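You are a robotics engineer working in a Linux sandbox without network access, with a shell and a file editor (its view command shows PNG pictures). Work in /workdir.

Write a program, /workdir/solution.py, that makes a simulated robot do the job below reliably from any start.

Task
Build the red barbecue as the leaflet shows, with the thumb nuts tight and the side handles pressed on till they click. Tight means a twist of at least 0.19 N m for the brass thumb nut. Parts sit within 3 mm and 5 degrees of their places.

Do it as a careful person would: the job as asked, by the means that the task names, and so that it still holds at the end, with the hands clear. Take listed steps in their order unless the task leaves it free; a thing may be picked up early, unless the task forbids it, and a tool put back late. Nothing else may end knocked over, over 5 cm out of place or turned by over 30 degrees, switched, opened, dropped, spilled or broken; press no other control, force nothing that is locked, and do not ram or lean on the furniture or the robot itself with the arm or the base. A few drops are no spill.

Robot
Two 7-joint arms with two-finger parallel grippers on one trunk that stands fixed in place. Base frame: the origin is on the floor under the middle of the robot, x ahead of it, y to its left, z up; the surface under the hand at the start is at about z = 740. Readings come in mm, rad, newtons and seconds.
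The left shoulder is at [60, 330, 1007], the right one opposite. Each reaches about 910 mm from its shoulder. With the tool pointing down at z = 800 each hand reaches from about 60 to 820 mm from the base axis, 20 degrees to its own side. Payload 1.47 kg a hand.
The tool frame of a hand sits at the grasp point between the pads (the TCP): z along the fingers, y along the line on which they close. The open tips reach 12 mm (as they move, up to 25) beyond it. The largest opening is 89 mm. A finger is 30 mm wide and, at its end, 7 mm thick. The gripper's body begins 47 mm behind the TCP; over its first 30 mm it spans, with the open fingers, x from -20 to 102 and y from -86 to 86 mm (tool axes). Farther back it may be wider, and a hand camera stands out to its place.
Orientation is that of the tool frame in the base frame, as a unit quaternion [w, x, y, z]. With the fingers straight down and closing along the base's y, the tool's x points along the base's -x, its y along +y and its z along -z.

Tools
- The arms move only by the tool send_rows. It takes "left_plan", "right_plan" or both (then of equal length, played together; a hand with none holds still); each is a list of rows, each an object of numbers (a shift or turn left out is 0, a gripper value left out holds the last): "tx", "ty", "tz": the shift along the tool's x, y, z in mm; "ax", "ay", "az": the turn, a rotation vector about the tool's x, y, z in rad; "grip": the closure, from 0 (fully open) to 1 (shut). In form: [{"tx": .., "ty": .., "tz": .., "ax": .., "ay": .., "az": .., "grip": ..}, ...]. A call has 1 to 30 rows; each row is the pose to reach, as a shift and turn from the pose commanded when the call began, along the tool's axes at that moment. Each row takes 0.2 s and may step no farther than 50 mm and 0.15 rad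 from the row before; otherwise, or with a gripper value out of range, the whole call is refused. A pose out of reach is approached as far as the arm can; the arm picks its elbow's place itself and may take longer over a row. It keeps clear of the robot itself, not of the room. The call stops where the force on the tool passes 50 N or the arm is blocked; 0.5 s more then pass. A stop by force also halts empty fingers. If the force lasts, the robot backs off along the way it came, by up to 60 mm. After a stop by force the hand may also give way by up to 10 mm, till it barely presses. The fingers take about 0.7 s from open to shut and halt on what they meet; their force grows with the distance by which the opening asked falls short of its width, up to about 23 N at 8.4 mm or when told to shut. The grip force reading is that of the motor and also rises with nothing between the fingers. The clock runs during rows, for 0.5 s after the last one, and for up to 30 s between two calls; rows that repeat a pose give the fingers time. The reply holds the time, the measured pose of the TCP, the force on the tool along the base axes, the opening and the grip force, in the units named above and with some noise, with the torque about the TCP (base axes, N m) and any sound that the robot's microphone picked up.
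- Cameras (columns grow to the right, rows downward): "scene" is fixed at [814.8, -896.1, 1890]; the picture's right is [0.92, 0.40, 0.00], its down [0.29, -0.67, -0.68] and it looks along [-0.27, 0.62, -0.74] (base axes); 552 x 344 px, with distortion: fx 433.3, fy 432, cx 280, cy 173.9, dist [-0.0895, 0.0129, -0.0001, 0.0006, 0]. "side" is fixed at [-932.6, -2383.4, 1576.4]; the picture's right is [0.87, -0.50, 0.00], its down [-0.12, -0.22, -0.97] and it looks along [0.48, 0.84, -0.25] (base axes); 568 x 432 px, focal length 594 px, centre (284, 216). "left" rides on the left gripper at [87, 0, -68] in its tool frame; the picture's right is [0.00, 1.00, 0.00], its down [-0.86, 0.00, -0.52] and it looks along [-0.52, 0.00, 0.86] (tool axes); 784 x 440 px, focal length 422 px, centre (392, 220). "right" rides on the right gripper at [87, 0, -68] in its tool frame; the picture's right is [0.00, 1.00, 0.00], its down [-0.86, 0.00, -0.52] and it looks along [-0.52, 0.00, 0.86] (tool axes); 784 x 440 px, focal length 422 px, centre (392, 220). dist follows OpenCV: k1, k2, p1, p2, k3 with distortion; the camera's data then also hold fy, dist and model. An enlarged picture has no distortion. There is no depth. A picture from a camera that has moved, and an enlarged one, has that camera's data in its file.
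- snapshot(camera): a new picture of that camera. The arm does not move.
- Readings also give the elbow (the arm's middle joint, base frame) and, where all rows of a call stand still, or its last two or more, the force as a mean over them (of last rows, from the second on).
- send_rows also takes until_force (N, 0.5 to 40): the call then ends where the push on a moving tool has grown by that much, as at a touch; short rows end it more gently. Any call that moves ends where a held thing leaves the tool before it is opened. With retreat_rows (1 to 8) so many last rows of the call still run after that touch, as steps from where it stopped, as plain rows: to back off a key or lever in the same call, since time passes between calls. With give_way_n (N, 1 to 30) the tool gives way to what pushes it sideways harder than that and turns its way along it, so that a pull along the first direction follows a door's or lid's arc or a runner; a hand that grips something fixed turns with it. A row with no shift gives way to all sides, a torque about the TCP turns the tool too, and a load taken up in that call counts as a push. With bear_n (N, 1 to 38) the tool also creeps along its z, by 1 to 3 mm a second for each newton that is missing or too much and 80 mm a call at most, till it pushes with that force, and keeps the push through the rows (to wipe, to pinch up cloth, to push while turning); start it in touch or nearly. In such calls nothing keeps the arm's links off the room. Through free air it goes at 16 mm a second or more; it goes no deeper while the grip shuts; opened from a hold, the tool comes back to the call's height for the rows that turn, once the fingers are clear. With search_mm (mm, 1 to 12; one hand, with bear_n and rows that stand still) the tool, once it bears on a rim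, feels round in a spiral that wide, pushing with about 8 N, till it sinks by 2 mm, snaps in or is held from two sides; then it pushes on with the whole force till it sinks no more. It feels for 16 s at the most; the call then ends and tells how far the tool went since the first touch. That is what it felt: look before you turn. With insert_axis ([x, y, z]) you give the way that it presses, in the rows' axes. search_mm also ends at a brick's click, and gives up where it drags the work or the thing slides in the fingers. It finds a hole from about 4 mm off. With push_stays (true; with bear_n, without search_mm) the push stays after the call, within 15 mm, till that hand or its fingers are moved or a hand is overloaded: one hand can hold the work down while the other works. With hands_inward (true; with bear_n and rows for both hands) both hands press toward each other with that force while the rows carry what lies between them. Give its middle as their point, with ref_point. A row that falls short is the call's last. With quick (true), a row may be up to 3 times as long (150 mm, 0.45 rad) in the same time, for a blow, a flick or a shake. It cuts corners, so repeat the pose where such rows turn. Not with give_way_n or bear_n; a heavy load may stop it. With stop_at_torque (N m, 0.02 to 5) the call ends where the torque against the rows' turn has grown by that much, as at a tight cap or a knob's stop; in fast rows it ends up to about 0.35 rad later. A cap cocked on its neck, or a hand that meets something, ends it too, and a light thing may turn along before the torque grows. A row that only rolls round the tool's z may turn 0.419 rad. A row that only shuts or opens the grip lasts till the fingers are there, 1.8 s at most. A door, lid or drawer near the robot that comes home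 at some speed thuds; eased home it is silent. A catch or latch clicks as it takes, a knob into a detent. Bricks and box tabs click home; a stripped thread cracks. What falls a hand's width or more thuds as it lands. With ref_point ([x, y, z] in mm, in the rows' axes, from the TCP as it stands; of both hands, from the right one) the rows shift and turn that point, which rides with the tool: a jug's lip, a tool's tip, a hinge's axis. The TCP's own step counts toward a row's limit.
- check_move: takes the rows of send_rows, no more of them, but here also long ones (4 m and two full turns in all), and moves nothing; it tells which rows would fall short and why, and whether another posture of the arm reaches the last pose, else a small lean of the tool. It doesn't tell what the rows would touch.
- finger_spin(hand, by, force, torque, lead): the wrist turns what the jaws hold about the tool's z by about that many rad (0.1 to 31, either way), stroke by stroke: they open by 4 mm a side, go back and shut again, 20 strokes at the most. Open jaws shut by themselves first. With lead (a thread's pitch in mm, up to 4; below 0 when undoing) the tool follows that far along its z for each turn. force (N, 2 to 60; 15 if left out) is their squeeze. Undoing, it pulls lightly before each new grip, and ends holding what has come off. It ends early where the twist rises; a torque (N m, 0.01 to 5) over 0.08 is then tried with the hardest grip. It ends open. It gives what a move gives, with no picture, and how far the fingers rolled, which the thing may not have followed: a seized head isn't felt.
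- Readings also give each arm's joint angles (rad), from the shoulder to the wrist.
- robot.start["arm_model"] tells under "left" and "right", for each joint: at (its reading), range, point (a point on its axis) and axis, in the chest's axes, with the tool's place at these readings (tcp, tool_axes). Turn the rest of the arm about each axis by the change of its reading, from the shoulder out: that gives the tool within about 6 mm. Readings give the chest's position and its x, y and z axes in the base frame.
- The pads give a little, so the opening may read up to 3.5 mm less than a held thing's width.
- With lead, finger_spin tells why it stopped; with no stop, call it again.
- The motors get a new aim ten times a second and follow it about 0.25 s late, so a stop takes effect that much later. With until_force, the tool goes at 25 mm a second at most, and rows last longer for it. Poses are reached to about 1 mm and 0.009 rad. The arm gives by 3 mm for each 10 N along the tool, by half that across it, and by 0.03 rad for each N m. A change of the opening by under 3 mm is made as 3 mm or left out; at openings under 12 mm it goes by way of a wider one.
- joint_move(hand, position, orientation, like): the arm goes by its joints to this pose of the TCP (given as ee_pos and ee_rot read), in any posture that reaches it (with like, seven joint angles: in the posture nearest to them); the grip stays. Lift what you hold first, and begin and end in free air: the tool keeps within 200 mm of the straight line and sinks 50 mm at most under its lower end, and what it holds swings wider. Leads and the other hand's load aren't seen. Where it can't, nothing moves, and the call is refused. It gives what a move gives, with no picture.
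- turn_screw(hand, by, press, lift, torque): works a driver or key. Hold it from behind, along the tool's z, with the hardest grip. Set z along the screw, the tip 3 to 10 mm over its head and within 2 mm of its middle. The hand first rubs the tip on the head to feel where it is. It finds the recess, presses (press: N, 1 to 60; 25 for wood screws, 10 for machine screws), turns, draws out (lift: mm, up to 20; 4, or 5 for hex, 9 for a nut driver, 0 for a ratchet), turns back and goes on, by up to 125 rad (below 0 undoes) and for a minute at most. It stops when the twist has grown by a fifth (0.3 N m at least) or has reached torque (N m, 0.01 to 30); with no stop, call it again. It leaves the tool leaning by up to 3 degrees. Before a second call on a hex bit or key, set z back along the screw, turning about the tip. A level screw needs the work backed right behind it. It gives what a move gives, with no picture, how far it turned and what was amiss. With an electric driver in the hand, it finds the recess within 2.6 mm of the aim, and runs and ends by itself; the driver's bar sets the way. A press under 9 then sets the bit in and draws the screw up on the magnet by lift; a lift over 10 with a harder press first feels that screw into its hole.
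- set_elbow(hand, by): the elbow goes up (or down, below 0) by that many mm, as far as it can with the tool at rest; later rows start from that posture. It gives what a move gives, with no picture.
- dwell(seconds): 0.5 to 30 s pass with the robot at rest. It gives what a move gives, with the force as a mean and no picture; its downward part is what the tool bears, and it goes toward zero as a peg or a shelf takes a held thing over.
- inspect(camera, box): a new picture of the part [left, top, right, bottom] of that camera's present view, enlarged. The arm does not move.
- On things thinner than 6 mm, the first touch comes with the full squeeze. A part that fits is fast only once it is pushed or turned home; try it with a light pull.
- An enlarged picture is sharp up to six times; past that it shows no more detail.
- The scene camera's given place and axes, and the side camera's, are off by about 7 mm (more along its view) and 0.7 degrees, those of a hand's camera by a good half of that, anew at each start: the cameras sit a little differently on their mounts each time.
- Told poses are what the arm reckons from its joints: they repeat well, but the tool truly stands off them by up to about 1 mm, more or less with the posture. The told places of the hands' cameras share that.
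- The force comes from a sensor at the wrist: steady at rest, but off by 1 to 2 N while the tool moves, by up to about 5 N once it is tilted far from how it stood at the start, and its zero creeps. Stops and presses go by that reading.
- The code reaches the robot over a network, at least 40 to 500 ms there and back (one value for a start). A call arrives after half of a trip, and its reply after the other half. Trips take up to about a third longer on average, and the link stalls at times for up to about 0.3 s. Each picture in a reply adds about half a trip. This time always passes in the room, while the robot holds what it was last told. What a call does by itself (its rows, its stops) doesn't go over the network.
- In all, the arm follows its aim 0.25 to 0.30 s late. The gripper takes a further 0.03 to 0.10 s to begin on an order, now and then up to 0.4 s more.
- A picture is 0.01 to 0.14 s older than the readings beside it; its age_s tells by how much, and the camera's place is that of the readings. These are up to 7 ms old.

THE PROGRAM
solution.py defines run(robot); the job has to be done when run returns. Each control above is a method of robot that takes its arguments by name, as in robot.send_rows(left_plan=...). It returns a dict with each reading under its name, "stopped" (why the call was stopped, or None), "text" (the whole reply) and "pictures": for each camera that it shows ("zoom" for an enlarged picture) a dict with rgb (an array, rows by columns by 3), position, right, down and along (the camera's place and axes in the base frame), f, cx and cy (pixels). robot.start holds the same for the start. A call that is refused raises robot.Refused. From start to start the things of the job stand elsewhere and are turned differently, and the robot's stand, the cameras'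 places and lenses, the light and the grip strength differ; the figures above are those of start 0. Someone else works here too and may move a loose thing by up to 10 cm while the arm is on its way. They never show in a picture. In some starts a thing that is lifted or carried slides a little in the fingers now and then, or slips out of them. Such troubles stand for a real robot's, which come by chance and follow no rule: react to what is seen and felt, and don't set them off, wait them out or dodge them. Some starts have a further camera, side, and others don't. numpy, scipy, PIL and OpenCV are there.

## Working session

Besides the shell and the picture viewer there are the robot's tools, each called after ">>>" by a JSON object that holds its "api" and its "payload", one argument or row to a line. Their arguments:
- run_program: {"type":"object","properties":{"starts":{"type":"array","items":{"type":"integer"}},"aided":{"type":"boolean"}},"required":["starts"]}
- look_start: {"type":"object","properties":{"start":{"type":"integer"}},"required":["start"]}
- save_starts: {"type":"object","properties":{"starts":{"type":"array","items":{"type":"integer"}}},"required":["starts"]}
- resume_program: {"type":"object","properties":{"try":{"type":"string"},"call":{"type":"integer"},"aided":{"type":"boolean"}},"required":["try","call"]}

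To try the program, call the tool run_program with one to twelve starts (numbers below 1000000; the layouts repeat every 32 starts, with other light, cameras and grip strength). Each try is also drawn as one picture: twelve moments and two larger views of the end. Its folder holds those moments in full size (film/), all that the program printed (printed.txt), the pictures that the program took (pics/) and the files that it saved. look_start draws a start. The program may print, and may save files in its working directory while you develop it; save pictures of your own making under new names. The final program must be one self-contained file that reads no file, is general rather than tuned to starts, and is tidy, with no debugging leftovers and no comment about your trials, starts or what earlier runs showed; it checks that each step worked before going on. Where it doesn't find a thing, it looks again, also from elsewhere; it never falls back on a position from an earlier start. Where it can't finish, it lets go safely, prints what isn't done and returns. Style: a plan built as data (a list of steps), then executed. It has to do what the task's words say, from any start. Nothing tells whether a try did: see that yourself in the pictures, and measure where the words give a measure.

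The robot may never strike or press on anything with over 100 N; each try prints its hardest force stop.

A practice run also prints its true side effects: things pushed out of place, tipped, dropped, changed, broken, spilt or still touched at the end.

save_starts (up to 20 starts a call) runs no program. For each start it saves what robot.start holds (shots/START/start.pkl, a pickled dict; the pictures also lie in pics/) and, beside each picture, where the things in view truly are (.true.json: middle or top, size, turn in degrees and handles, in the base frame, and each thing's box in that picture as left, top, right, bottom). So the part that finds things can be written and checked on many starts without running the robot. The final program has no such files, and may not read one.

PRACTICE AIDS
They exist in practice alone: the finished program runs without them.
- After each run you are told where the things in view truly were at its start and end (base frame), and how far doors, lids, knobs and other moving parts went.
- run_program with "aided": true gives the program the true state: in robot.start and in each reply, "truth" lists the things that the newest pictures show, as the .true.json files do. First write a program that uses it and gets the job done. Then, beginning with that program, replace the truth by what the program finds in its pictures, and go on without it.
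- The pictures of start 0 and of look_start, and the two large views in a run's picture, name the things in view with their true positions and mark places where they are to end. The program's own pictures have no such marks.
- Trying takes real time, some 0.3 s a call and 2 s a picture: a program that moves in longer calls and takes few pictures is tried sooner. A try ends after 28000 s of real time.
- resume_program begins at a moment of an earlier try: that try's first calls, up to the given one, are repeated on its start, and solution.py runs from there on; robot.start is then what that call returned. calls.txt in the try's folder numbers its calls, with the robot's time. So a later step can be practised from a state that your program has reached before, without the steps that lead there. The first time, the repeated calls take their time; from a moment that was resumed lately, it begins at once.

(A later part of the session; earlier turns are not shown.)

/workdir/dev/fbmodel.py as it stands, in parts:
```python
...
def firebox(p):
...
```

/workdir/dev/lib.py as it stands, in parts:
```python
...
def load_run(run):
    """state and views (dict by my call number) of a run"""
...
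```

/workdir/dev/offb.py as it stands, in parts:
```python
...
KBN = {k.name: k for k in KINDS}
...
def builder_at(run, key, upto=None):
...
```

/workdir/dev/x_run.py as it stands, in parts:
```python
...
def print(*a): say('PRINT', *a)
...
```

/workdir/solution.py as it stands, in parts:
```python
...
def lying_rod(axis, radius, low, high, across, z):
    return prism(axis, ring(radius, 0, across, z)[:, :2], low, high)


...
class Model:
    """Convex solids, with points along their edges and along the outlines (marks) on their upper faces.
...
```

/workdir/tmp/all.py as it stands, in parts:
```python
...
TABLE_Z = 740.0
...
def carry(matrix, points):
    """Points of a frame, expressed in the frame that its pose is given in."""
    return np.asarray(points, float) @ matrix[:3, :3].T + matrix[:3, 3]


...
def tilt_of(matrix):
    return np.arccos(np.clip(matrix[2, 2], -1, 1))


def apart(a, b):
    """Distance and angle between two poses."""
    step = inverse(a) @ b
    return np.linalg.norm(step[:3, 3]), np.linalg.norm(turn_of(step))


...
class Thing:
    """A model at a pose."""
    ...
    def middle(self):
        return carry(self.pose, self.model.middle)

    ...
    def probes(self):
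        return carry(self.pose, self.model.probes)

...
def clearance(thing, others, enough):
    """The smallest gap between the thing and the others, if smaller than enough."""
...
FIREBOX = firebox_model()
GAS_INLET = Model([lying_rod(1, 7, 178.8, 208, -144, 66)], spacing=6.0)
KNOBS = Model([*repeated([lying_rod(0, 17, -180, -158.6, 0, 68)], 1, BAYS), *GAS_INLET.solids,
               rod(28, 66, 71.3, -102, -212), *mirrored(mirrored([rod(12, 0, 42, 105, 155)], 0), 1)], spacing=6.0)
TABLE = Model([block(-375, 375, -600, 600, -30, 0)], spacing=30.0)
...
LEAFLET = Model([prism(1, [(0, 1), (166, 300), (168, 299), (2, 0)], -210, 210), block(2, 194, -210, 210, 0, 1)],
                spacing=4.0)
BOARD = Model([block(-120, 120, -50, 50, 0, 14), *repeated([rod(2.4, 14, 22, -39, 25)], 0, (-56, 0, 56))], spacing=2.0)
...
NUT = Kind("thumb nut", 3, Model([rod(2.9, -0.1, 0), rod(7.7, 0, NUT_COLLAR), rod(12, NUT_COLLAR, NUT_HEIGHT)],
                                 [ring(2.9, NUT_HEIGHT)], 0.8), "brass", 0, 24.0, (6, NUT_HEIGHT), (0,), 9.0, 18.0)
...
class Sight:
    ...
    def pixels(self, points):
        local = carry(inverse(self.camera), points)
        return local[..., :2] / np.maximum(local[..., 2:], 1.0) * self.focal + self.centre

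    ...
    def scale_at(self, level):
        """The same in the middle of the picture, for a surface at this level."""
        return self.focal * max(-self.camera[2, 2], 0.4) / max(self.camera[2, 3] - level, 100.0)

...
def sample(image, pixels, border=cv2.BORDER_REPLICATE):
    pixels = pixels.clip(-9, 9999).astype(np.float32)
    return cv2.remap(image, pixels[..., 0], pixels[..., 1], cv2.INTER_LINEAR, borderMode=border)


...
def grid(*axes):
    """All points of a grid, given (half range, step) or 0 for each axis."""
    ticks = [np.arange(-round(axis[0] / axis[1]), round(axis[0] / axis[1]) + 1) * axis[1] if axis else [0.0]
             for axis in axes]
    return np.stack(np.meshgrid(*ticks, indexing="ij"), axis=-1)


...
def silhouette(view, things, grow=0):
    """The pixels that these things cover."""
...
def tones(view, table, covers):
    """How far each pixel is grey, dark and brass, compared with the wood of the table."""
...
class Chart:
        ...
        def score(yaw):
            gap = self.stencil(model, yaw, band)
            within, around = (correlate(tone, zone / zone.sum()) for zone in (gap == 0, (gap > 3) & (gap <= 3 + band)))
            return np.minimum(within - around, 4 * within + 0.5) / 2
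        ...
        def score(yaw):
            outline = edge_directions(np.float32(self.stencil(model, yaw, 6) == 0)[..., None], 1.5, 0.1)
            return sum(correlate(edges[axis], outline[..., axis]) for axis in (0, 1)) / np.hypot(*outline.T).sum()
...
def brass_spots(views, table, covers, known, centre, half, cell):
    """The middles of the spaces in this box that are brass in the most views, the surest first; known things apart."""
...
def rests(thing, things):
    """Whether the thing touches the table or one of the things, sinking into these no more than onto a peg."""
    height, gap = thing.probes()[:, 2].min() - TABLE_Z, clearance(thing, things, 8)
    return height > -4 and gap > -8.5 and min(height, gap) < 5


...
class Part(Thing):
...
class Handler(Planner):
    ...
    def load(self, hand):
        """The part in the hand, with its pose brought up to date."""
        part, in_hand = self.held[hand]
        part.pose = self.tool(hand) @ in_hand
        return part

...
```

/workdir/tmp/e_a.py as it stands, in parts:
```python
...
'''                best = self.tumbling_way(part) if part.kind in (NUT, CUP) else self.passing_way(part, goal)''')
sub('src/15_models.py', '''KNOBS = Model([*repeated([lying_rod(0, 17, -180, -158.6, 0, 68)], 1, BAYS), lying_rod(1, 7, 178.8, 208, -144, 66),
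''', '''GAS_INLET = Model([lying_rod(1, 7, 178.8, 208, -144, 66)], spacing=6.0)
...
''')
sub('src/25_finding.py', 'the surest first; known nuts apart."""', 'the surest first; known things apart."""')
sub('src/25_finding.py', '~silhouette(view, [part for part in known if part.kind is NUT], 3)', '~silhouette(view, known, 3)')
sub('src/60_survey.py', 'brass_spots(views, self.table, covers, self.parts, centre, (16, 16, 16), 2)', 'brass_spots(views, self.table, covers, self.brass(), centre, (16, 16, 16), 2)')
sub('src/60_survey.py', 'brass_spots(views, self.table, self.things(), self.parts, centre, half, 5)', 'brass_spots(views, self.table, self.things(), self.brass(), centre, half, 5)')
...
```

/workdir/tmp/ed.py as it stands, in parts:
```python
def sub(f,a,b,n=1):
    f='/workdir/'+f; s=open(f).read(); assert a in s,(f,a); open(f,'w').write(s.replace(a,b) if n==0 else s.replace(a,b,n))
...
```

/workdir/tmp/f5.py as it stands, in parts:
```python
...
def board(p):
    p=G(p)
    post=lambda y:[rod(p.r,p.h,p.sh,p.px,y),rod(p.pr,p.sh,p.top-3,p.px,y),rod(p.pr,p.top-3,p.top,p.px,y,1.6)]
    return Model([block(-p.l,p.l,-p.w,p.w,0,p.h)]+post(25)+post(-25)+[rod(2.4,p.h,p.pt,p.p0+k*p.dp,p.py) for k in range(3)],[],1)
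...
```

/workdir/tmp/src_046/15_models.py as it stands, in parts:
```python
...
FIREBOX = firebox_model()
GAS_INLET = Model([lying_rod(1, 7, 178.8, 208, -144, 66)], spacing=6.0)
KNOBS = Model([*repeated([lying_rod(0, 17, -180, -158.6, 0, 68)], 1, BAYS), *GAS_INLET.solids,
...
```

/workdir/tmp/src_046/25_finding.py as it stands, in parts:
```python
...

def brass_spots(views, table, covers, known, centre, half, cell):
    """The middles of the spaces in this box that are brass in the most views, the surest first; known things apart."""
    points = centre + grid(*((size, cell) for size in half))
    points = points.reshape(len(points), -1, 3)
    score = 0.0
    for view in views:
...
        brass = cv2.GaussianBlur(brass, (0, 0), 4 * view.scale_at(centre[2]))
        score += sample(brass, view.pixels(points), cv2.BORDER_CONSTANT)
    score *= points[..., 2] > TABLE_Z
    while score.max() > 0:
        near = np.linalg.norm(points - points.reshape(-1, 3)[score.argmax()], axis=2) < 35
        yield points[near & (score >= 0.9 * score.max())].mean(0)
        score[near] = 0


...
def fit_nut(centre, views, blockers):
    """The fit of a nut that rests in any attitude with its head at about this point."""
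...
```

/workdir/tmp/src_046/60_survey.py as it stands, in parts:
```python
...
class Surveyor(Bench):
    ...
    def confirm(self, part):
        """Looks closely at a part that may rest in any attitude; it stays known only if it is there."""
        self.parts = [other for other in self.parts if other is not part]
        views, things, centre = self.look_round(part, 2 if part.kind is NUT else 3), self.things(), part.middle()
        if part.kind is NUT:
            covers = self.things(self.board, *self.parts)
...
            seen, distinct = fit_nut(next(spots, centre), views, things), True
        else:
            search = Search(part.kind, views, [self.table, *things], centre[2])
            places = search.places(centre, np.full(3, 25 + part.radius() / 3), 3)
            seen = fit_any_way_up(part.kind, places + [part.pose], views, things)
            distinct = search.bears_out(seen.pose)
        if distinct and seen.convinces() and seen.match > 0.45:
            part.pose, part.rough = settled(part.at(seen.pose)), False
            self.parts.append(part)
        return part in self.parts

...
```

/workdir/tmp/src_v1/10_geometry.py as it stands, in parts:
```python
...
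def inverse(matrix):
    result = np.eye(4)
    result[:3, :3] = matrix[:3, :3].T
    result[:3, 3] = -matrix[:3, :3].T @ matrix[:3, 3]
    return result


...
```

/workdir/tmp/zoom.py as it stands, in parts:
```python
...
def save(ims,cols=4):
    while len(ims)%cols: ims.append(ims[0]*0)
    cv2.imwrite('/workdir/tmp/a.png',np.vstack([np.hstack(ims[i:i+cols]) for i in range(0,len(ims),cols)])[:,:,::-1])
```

```bash
cd /workdir; cat > tmp/s4.py <<'EOF'
exec(open('/workdir/dev/offb.py').read())
for run in ('044_start307', '044_start304'):
    S, W = load_run(run)
    for c in S.get('confirms', [])[:14]:
        if c['kind'] != NUT.name: continue
        views = [W[n] for n in c['ns']]
        for v, cam in zip(views, c['cams']): v.camera = cam
        fb = Thing(FIREBOX, c['firebox']); table = Thing(TABLE, S['table'])
        known = [Part(KBN[n].model, T, KBN[n]) for n, T in c['known']]
        covers = [fb, Thing(KNOBS, c['firebox']), Thing(LEAFLET, S['leaflet'])]
        centre = carry(c['pose'], NUT.model.middle)
        a = next(brass_spots(views, table, covers, [p for p in known if p.kind is NUT], centre, (16, 16, 16), 2), None)
        b = next(brass_spots(views, table, covers, [Thing(GAS_INLET, fb.pose)] + [p for p in known if p.kind is NUT], centre, (16, 16, 16), 2), None)
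        print(run, c['ns'], c['ok'], carry(inverse(fb.pose), centre).round(), None if a is None else (a - centre).round(1), None if b is None else (b - centre).round(1))
EOF
python3 tmp/s4.py
```

```text
044_start307 [126, 128] True [-362. -480.    8.] [ 1.2 -0.7  1.3] [ 1.2 -0.7  1.3]
044_start307 [130, 132] True [-312. -557.   22.] [-0.1  0.3  2. ] [-0.1  0.3  2. ]
044_start307 [134, 136] True [-258. -524.   22.] [ 0.3 -0.2 -0.4] [ 0.3 -0.2 -0.4]
044_start307 [159, 161] True [-310. -555.   22.] [ 0.1 -0.1 -0.5] [ 0.1 -0.1 -0.5]
044_start307 [269, 271] False [-148. -572.  134.] None None
044_start307 [273, 275] False [-155. -660.  106.] None None
044_start307 [277, 279] False [-151. -618.  119.] None None
044_start307 [281, 283] False [-144. -527.  146.] None None
044_start307 [315, 317] False [-144.  193.   63.] [-0.7 -3.8 -1.7] [ 10.5 -12.9  11.4]
044_start307 [319, 321] False [-151. -638.  113.] None None
044_start307 [440, 442] False [0. 1. 8.] None None
044_start307 [444, 446] False [-141.  192.   73.] [ -2.9  -3.4 -11.8] [  8.8 -11.6   2.5]
044_start307 [448, 450] True [-136.  164.   39.] [-11.6  15.2  16. ] [-3.  -4.4 -0.6]
044_start307 [463, 465] True [-145.  187.   59.] [0.5 3.8 2.4] [-3.3 -4.   3.2]
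044_start304 [139, 141] True [-204. -551.   11.] [2.  1.9 4.7] [2.  1.9 4.7]
044_start304 [143, 145] True [-264. -531.   22.] [-0.1 -0.  -7.5] [-0.1 -0.  -7.5]
044_start304 [147, 149] True [-207. -470.   22.] [-0.  -0.3 -0.4] [-0.  -0.3 -0.4]
044_start304 [266, 268] True [-305. -423.   12.] [2.2 3.  0.4] [2.2 3.  0.4]
044_start304 [368, 370] True [-303. -418.   13.] [ 1.6  1.7 -2.3] [ 1.6  1.7 -2.3]
044_start304 [381, 383] True [-303. -418.   13.] [ 1.4  1.9 -2. ] [ 1.4  1.9 -2. ]
044_start304 [394, 396] True [-303. -418.   13.] [ 1.6  2.1 -2.1] [ 1.6  2.1 -2.1]
044_start304 [407, 409] True [-303. -418.   13.] [ 1.7  2.  -2.2] [ 1.7  2.  -2.2]
044_start304 [420, 422] True [-303. -418.   13.] [ 1.5  2.  -2. ] [ 1.5  2.  -2. ]
044_start304 [433, 435] True [-303. -418.   13.] [ 1.6  1.8 -2.4] [ 1.6  1.8 -2.4]
044_start304 [446, 448] True [-303. -418.   13.] [ 1.4  1.9 -2.4] [ 1.4  1.9 -2.4]
044_start304 [459, 461] True [-303. -418.   13.] [ 1.5  2.  -2.4] [ 1.5  2.  -2.4]
044_start304 [472, 474] True [-303. -418.   13.] [ 1.6  2.  -2.3] [ 1.6  2.  -2.3]
044_start304 [485, 487] True [-303. -418.   14.] [ 1.5  2.  -2.3] [ 1.5  2.  -2.3]
```

```bash
cd /workdir; cat > tmp/s5.py <<'EOF'
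exec(open('/workdir/dev/offb.py').read())
n = 0
for d in sorted(glob.glob('/workdir/runs/03[789]_*') + glob.glob('/workdir/runs/04[0134]_*')):
    try: S = pickle.load(open(d + '/state.pkl', 'rb'))
    except Exception: continue
    for c in S.get('confirms', []):
        if c['kind'] != NUT.name or not c['ok']: continue
        fb = Thing(FIREBOX, c['firebox'])
        things = [fb, Thing(KNOBS, c['firebox']), Thing(LEAFLET, S['leaflet']), Thing(BOARD, S['board'])] + [Part(KBN[k].model, T, KBN[k]) for k, T in c['known']]
        nut = Thing(NUT.model, c['pose']); n += 1
        things = [t for t in things if apart(t.pose, nut.pose)[0] > 0.01]
        h, g = nut.probes()[:, 2].min() - TABLE_Z, clearance(nut, things, 8)
        if not rests(nut, things) or clearance(nut, things[:2], 8) < 8: print(d[-12:], c['ns'], carry(inverse(fb.pose), nut.middle()).round(), 'tilt %.2f h %.1f gap %.1f fb %.1f' % (tilt_of(nut.pose), h, g, clearance(nut, things[:2], 8)), rests(nut, things))
print(n)
EOF
python3 tmp/s5.py
```

```text
037_start245 [336, 338] [ 82. 118.  66.] tilt 0.00 h 58.1 gap -2.8 fb -2.8 True
037_start245 [360, 362] [ 82. 118.  66.] tilt 0.00 h 58.1 gap -2.8 fb -2.8 True
037_start245 [384, 386] [ 82. 118.  66.] tilt 0.00 h 58.1 gap -2.8 fb -2.8 True
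037_start245 [409, 411] [ 82. 118.  66.] tilt 0.00 h 58.1 gap -2.8 fb -2.8 True
037_start245 [533, 536] [82.  0. 66.] tilt 0.00 h 57.8 gap -3.1 fb -3.1 True
037_start245 [557, 559] [82.  0. 66.] tilt 0.00 h 57.8 gap -3.1 fb -3.1 True
037_start245 [583, 585] [82.  0. 66.] tilt 0.00 h 58.0 gap -2.9 fb -2.9 True
037_start251 [144, 146] [  40. -298.   16.] tilt 0.00 h 7.8 gap 8.0 fb 8.0 False
044_start307 [448, 450] [-136.  164.   39.] tilt 1.58 h 27.3 gap -9.1 fb -9.1 False
044_start307 [463, 465] [-145.  187.   59.] tilt 0.77 h 48.0 gap -5.2 fb -5.2 True
044_start307 [490, 492] [-132.  156.   12.] tilt 1.79 h -1.3 gap 4.5 fb 4.5 True
044_start307 [507, 509] [-152.  144.   41.] tilt 2.49 h 26.9 gap -10.2 fb -10.2 False
044_start307 [529, 531] [-129.  166.   46.] tilt 1.53 h 33.4 gap -6.7 fb -6.7 True
044_start307 [544, 546] [-131.  167.   35.] tilt 1.49 h 22.4 gap -7.7 fb -7.7 True
044_start307 [559, 561] [-142.  177.   51.] tilt 1.96 h 36.8 gap -11.1 fb -11.1 False
044_start307 [580, 582] [-141.  175.   51.] tilt 1.70 h 38.3 gap -13.9 fb -13.9 False
044_start307 [601, 603] [-147.  169.   37.] tilt 0.97 h 24.9 gap -10.2 fb -10.2 False
044_start307 [711, 713] [-139.  174.   53.] tilt 1.81 h 39.2 gap -12.3 fb -12.3 False
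253
```

```bash
cd /workdir; cat > tmp/s6.py <<'EOF'
exec(open('/workdir/dev/offb.py').read())
S, W = load_run('044_start307'); tiles = []
for c in S['confirms']:
    if c['ns'][0] not in (448, 463, 490): continue
    for n, cam in zip(c['ns'], c['cams']):
        v = W[n]; v.camera = cam; img = v.rgb.copy()
        m = silhouette(v, [Thing(GAS_INLET, c['firebox'])], 3).astype(np.uint8)
        cs, _ = cv2.findContours(m, cv2.RETR_EXTERNAL, cv2.CHAIN_APPROX_SIMPLE); cv2.drawContours(img, cs, -1, (0, 255, 0), 1)
        br = tones(v, Thing(TABLE, S['table']), [Thing(FIREBOX, c['firebox']), Thing(KNOBS, c['firebox'])])[..., 2]
        tiles.append(np.hstack([cv2.resize(img, (520, 292)), cv2.resize(np.dstack([np.uint8(255 * br)] * 3), (520, 292))]))
from PIL import Image; Image.fromarray(np.vstack(tiles[:4])).save('/workdir/tmp/a.png')
EOF
python3 tmp/s6.py
```

```text
(no output)
```

View /workdir/tmp/a.png

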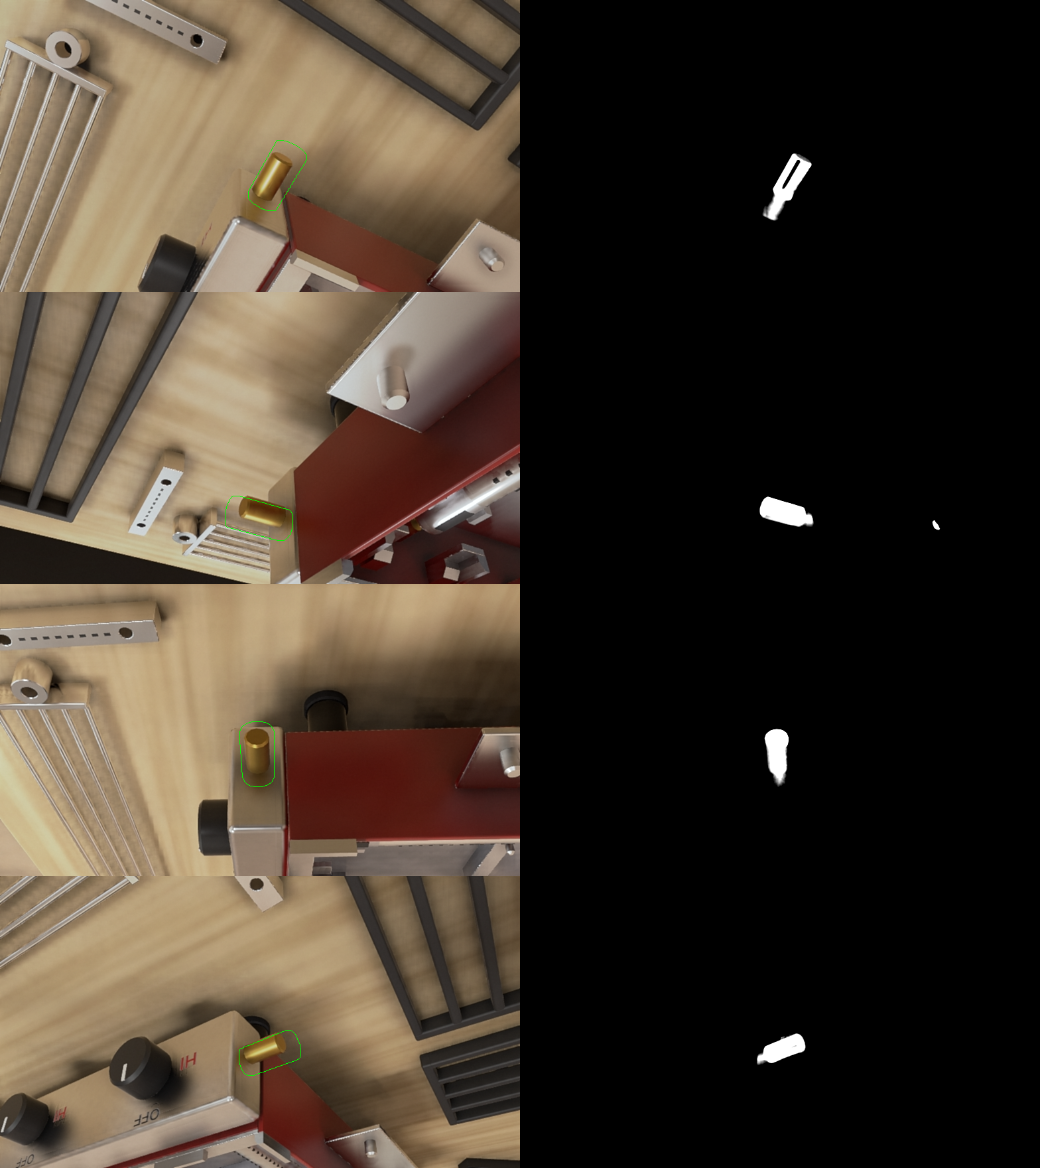

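```bash
cd /workdir/tmp; python3 - <<'EOF'
from ed import *
sub('src/15_models.py', 'GAS_INLET = Model([lying_rod(1, 7, 178.8, 208, -144, 66)], spacing=6.0)', 'GAS_INLET = Model([lying_rod(1, 7, 152, 208, -144, 66)], spacing=6.0)      # with its mirror image in the panel')
EOF
cd ..; ./build.sh; awk 'length>120' solution.py; python3 tmp/s4.py | sed -n 9,14p; rm -rf tmp/src_046; cp -r src tmp/src_046
tail -5 solution.py
```

```text
044_start307 [315, 317] False [-144.  193.   63.] [-0.7 -3.8 -1.7] None
044_start307 [319, 321] False [-151. -638.  113.] None None
044_start307 [440, 442] False [0. 1. 8.] None None
044_start307 [444, 446] False [-141.  192.   73.] [ -2.9  -3.4 -11.8] None
044_start307 [448, 450] True [-136.  164.   39.] [-11.6  15.2  16. ] [-15.5  15.5  11. ]
044_start307 [463, 465] True [-145.  187.   59.] [0.5 3.8 2.4] [ 0.2  3.7 -4.7]
    except Trouble as trouble:
        print(f"Stopping, because {trouble}.")
    builder.withdraw()
    undone = [step.name for step in builder.open_steps()]
    print(f"Not done: {', '.join(undone)}." if undone else "The barbecue is built.")
```

```bash
cd /workdir; cat > tmp/s7.py <<'EOF'
exec(open('/workdir/dev/offb.py').read())
def top(views, table, covers, known, centre, half, cell):
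    points = centre + grid(*((size, cell) for size in half)); points = points.reshape(len(points), -1, 3); score = 0.0
    for view in views:
        brass = tones(view, table, covers)[..., 2] * ~silhouette(view, known, 3)
        brass = cv2.GaussianBlur(brass, (0, 0), 4 * view.scale_at(centre[2]))
        score += sample(brass, view.pixels(points), cv2.BORDER_CONSTANT)
    return score.max()
for d in sorted(glob.glob('/workdir/runs/03[789]_*') + glob.glob('/workdir/runs/04[0134]_*'))[int(sys.argv[1])::2]:
    try: S, W = load_run(os.path.basename(d))
    except Exception: continue
    out = []
    for c in S.get('confirms', []):
        if c['kind'] != NUT.name or not c['ok']: continue
        views = [W[n] for n in c['ns']]
        for v, cam in zip(views, c['cams']): v.camera = cam
        fb = Thing(FIREBOX, c['firebox']); table = Thing(TABLE, S['table'])
        known = [Part(KBN[n].model, T, KBN[n]) for n, T in c['known'] if apart(T, c['pose'])[0] > 0.01]
        covers = [fb, Thing(KNOBS, c['firebox']), Thing(LEAFLET, S['leaflet'])]
        out.append(round(float(top(views, table, covers, [Thing(GAS_INLET, fb.pose)] + [p for p in known if p.kind is NUT], carry(c['pose'], NUT.model.middle), (16, 16, 16), 2)), 2))
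    print(d[-12:], out, flush=True)
EOF
python3 tmp/s7.py 0 > tmp/o0.txt & python3 tmp/s7.py 1 > tmp/o1.txt; wait; cat tmp/o0.txt tmp/o1.txt | cut -c1-150
```

```text
037_start230 [1.8, 1.8, 1.94, 1.94, 1.8, 1.94, 1.83]
037_start245 [1.93, 1.84, 1.82, 1.81, 1.93, 1.85, 1.84, 1.84, 1.84, 1.95, 1.97, 1.82, 1.82, 1.84, 1.98, 1.97, 1.97, 1.97, 1.97, 1.93, 1.94, 1.97, 1.97
037_start251 [1.93, 1.92, 1.81]
037_start253 [1.83, 1.96, 1.92, 1.55]
037_start255 [1.94, 1.94, 1.82]
038_start257 [1.97, 1.85, 1.95, 1.87]
038_start259 [1.8, 1.95, 1.83]
038_start261 [1.96, 1.82, 1.83]
038_start264 [1.8, 1.83, 1.82]
038_start266 [1.94, 1.82, 1.81]
039_start268 [1.79, 1.77, 1.91]
039_start270 [1.97, 1.95, 1.85, 1.94, 1.85]
039_start272 [2.0, 1.82, 1.83]
039_start274 [1.66, 1.97, 1.85]
039_start276 [1.8, 1.93, 1.94, 1.94]
040_start278 [1.68, 1.67, 1.68]
040_start280 [1.96, 1.7, 1.82]
040_start282 [1.97, 1.83, 1.85, 1.92]
040_start284 []
040_start286 [1.99, 1.84, 1.81, 1.93, 1.81]
041_start284 []
044_start298 [1.94, 1.82, 1.82]
044_start300 [1.82, 1.8, 1.94, 1.8]
044_start302 [1.94, 1.95, 1.92, 1.77, 1.94, 1.93, 1.9, 1.93, 1.9, 1.93, 1.89, 1.93, 1.89, 1.93, 1.9, 1.93, 1.94, 1.69]
044_start304 [1.23, 1.62, 1.81, 1.85, 1.89, 1.89, 1.88, 1.89, 1.88, 1.89, 1.89, 1.89, 1.88, 1.88, 1.88, 1.79, 1.92]
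044_start306 [1.83, 1.96, 1.97, 1.98]
037_start239 [1.95, 1.84, 1.82, 1.93, 1.82]
037_start250 [1.96, 1.84, 1.82, 1.87, 1.83, 1.92]
037_start252 [1.91, 1.79, 1.92]
037_start254 [1.85, 1.98, 1.8, 1.77, 1.76, 1.78, 1.78, 1.79, 1.79, 1.79, 1.78, 1.78, 1.78, 1.77, 1.78]
037_start256 [1.96, 2.0, 1.83]
038_start258 [1.83, 1.83, 1.83, 1.84]
038_start260 [1.88, 1.79, 1.8]
038_start263 [1.84, 1.83, 1.82]
038_start265 [1.95, 1.79, 1.79]
038_start267 [1.94, 1.84, 1.81]
039_start269 [1.94, 1.82, 1.96]
039_start271 [1.89, 1.81, 1.8, 1.95, 1.81]
039_start273 [1.83, 1.83, 1.75]
039_start275 [1.97, 1.83, 1.83]
039_start277 [1.94, 1.82, 1.83]
040_start279 [1.98, 1.92, 1.89]
040_start281 [1.8, 1.8, 1.78]
040_start283 [1.8, 1.95, 1.84]
040_start285 [1.85, 1.96, 1.93, 1.84]
040_start287 [1.94, 1.84, 1.84]
043_start296 []
044_start299 [1.92, 1.82, 1.82]
044_start301 [1.9, 1.9, 1.8, 1.81, 1.93, 1.8, 1.8]
044_start303 [1.95, 1.85, 1.83, 1.85]
044_start305 [1.82, 1.81, 1.81, 1.67, 1.53, 1.81]
044_start307 [1.83, 1.95, 1.83, 1.83, 0.08, 0.05, 0.0, 0.0, 0.07, 0.4, 0.07, 0.0, 0.0, 0.03]
```

```bash
cd /workdir/tmp; python3 - <<'EOF'
from ed import *
sub('src/25_finding.py', 'def brass_spots(views, table, covers, known, centre, half, cell):', 'def brass_spots(views, table, covers, known, centre, half, cell, least=0.0):')
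sub('src/25_finding.py', 'while score.max() > 0:', 'while score.max() > least:')
sub('src/60_survey.py', '''            spots = brass_spots(views, self.table, covers, self.brass(), centre, (16, 16, 16), 2)
            seen, distinct = fit_nut(next(spots, centre), views, things), True''', '''            spots = list(brass_spots(views, self.table, covers, self.brass(), centre, (16, 16, 16), 2, 0.45))
            seen, distinct = fit_nut((spots or [centre])[0], views, things), bool(spots)''')
EOF
cd ..; ./build.sh; awk 'length>120' solution.py; rm -rf tmp/src_046; cp -r src tmp/src_046; cat > tmp/s8.py <<'EOF'
exec(open('/workdir/dev/offb.py').read())
S, W = load_run('044_start307')
for c in S['confirms']:
    if c['ns'][0] not in (126, 159, 269, 463): continue
    b = builder_at('044_start304', 370); b.firebox.pose = c['firebox']; b.table.pose = S['table']; b.leaflet.pose = S['leaflet']; b.board.pose = S['board']
    b.parts = [Part(KBN[n].model, T, KBN[n]) for n, T in c['known'] if apart(T, c['pose'])[0] > 0.01]
    views = [W[n] for n in c['ns']]
    for v, cam in zip(views, c['cams']): v.camera = cam
    b.look_round = lambda *a: views
    p = Part(NUT.model, c['pose'], NUT); print(c['ns'], c['ok'], b.confirm(p), apart(p.pose, c['pose'])[0])
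EOF
python3 tmp/s8.py; tail -3 solution.py
```

```text
[126, 128] True True 0.0019805098985099614
[159, 161] True True 0.003923672242224579
[269, 271] False False 0.0
[463, 465] True False 1.4210854715202004e-13
    builder.withdraw()
    undone = [step.name for step in builder.open_steps()]
    print(f"Not done: {', '.join(undone)}." if undone else "The barbecue is built.")
```

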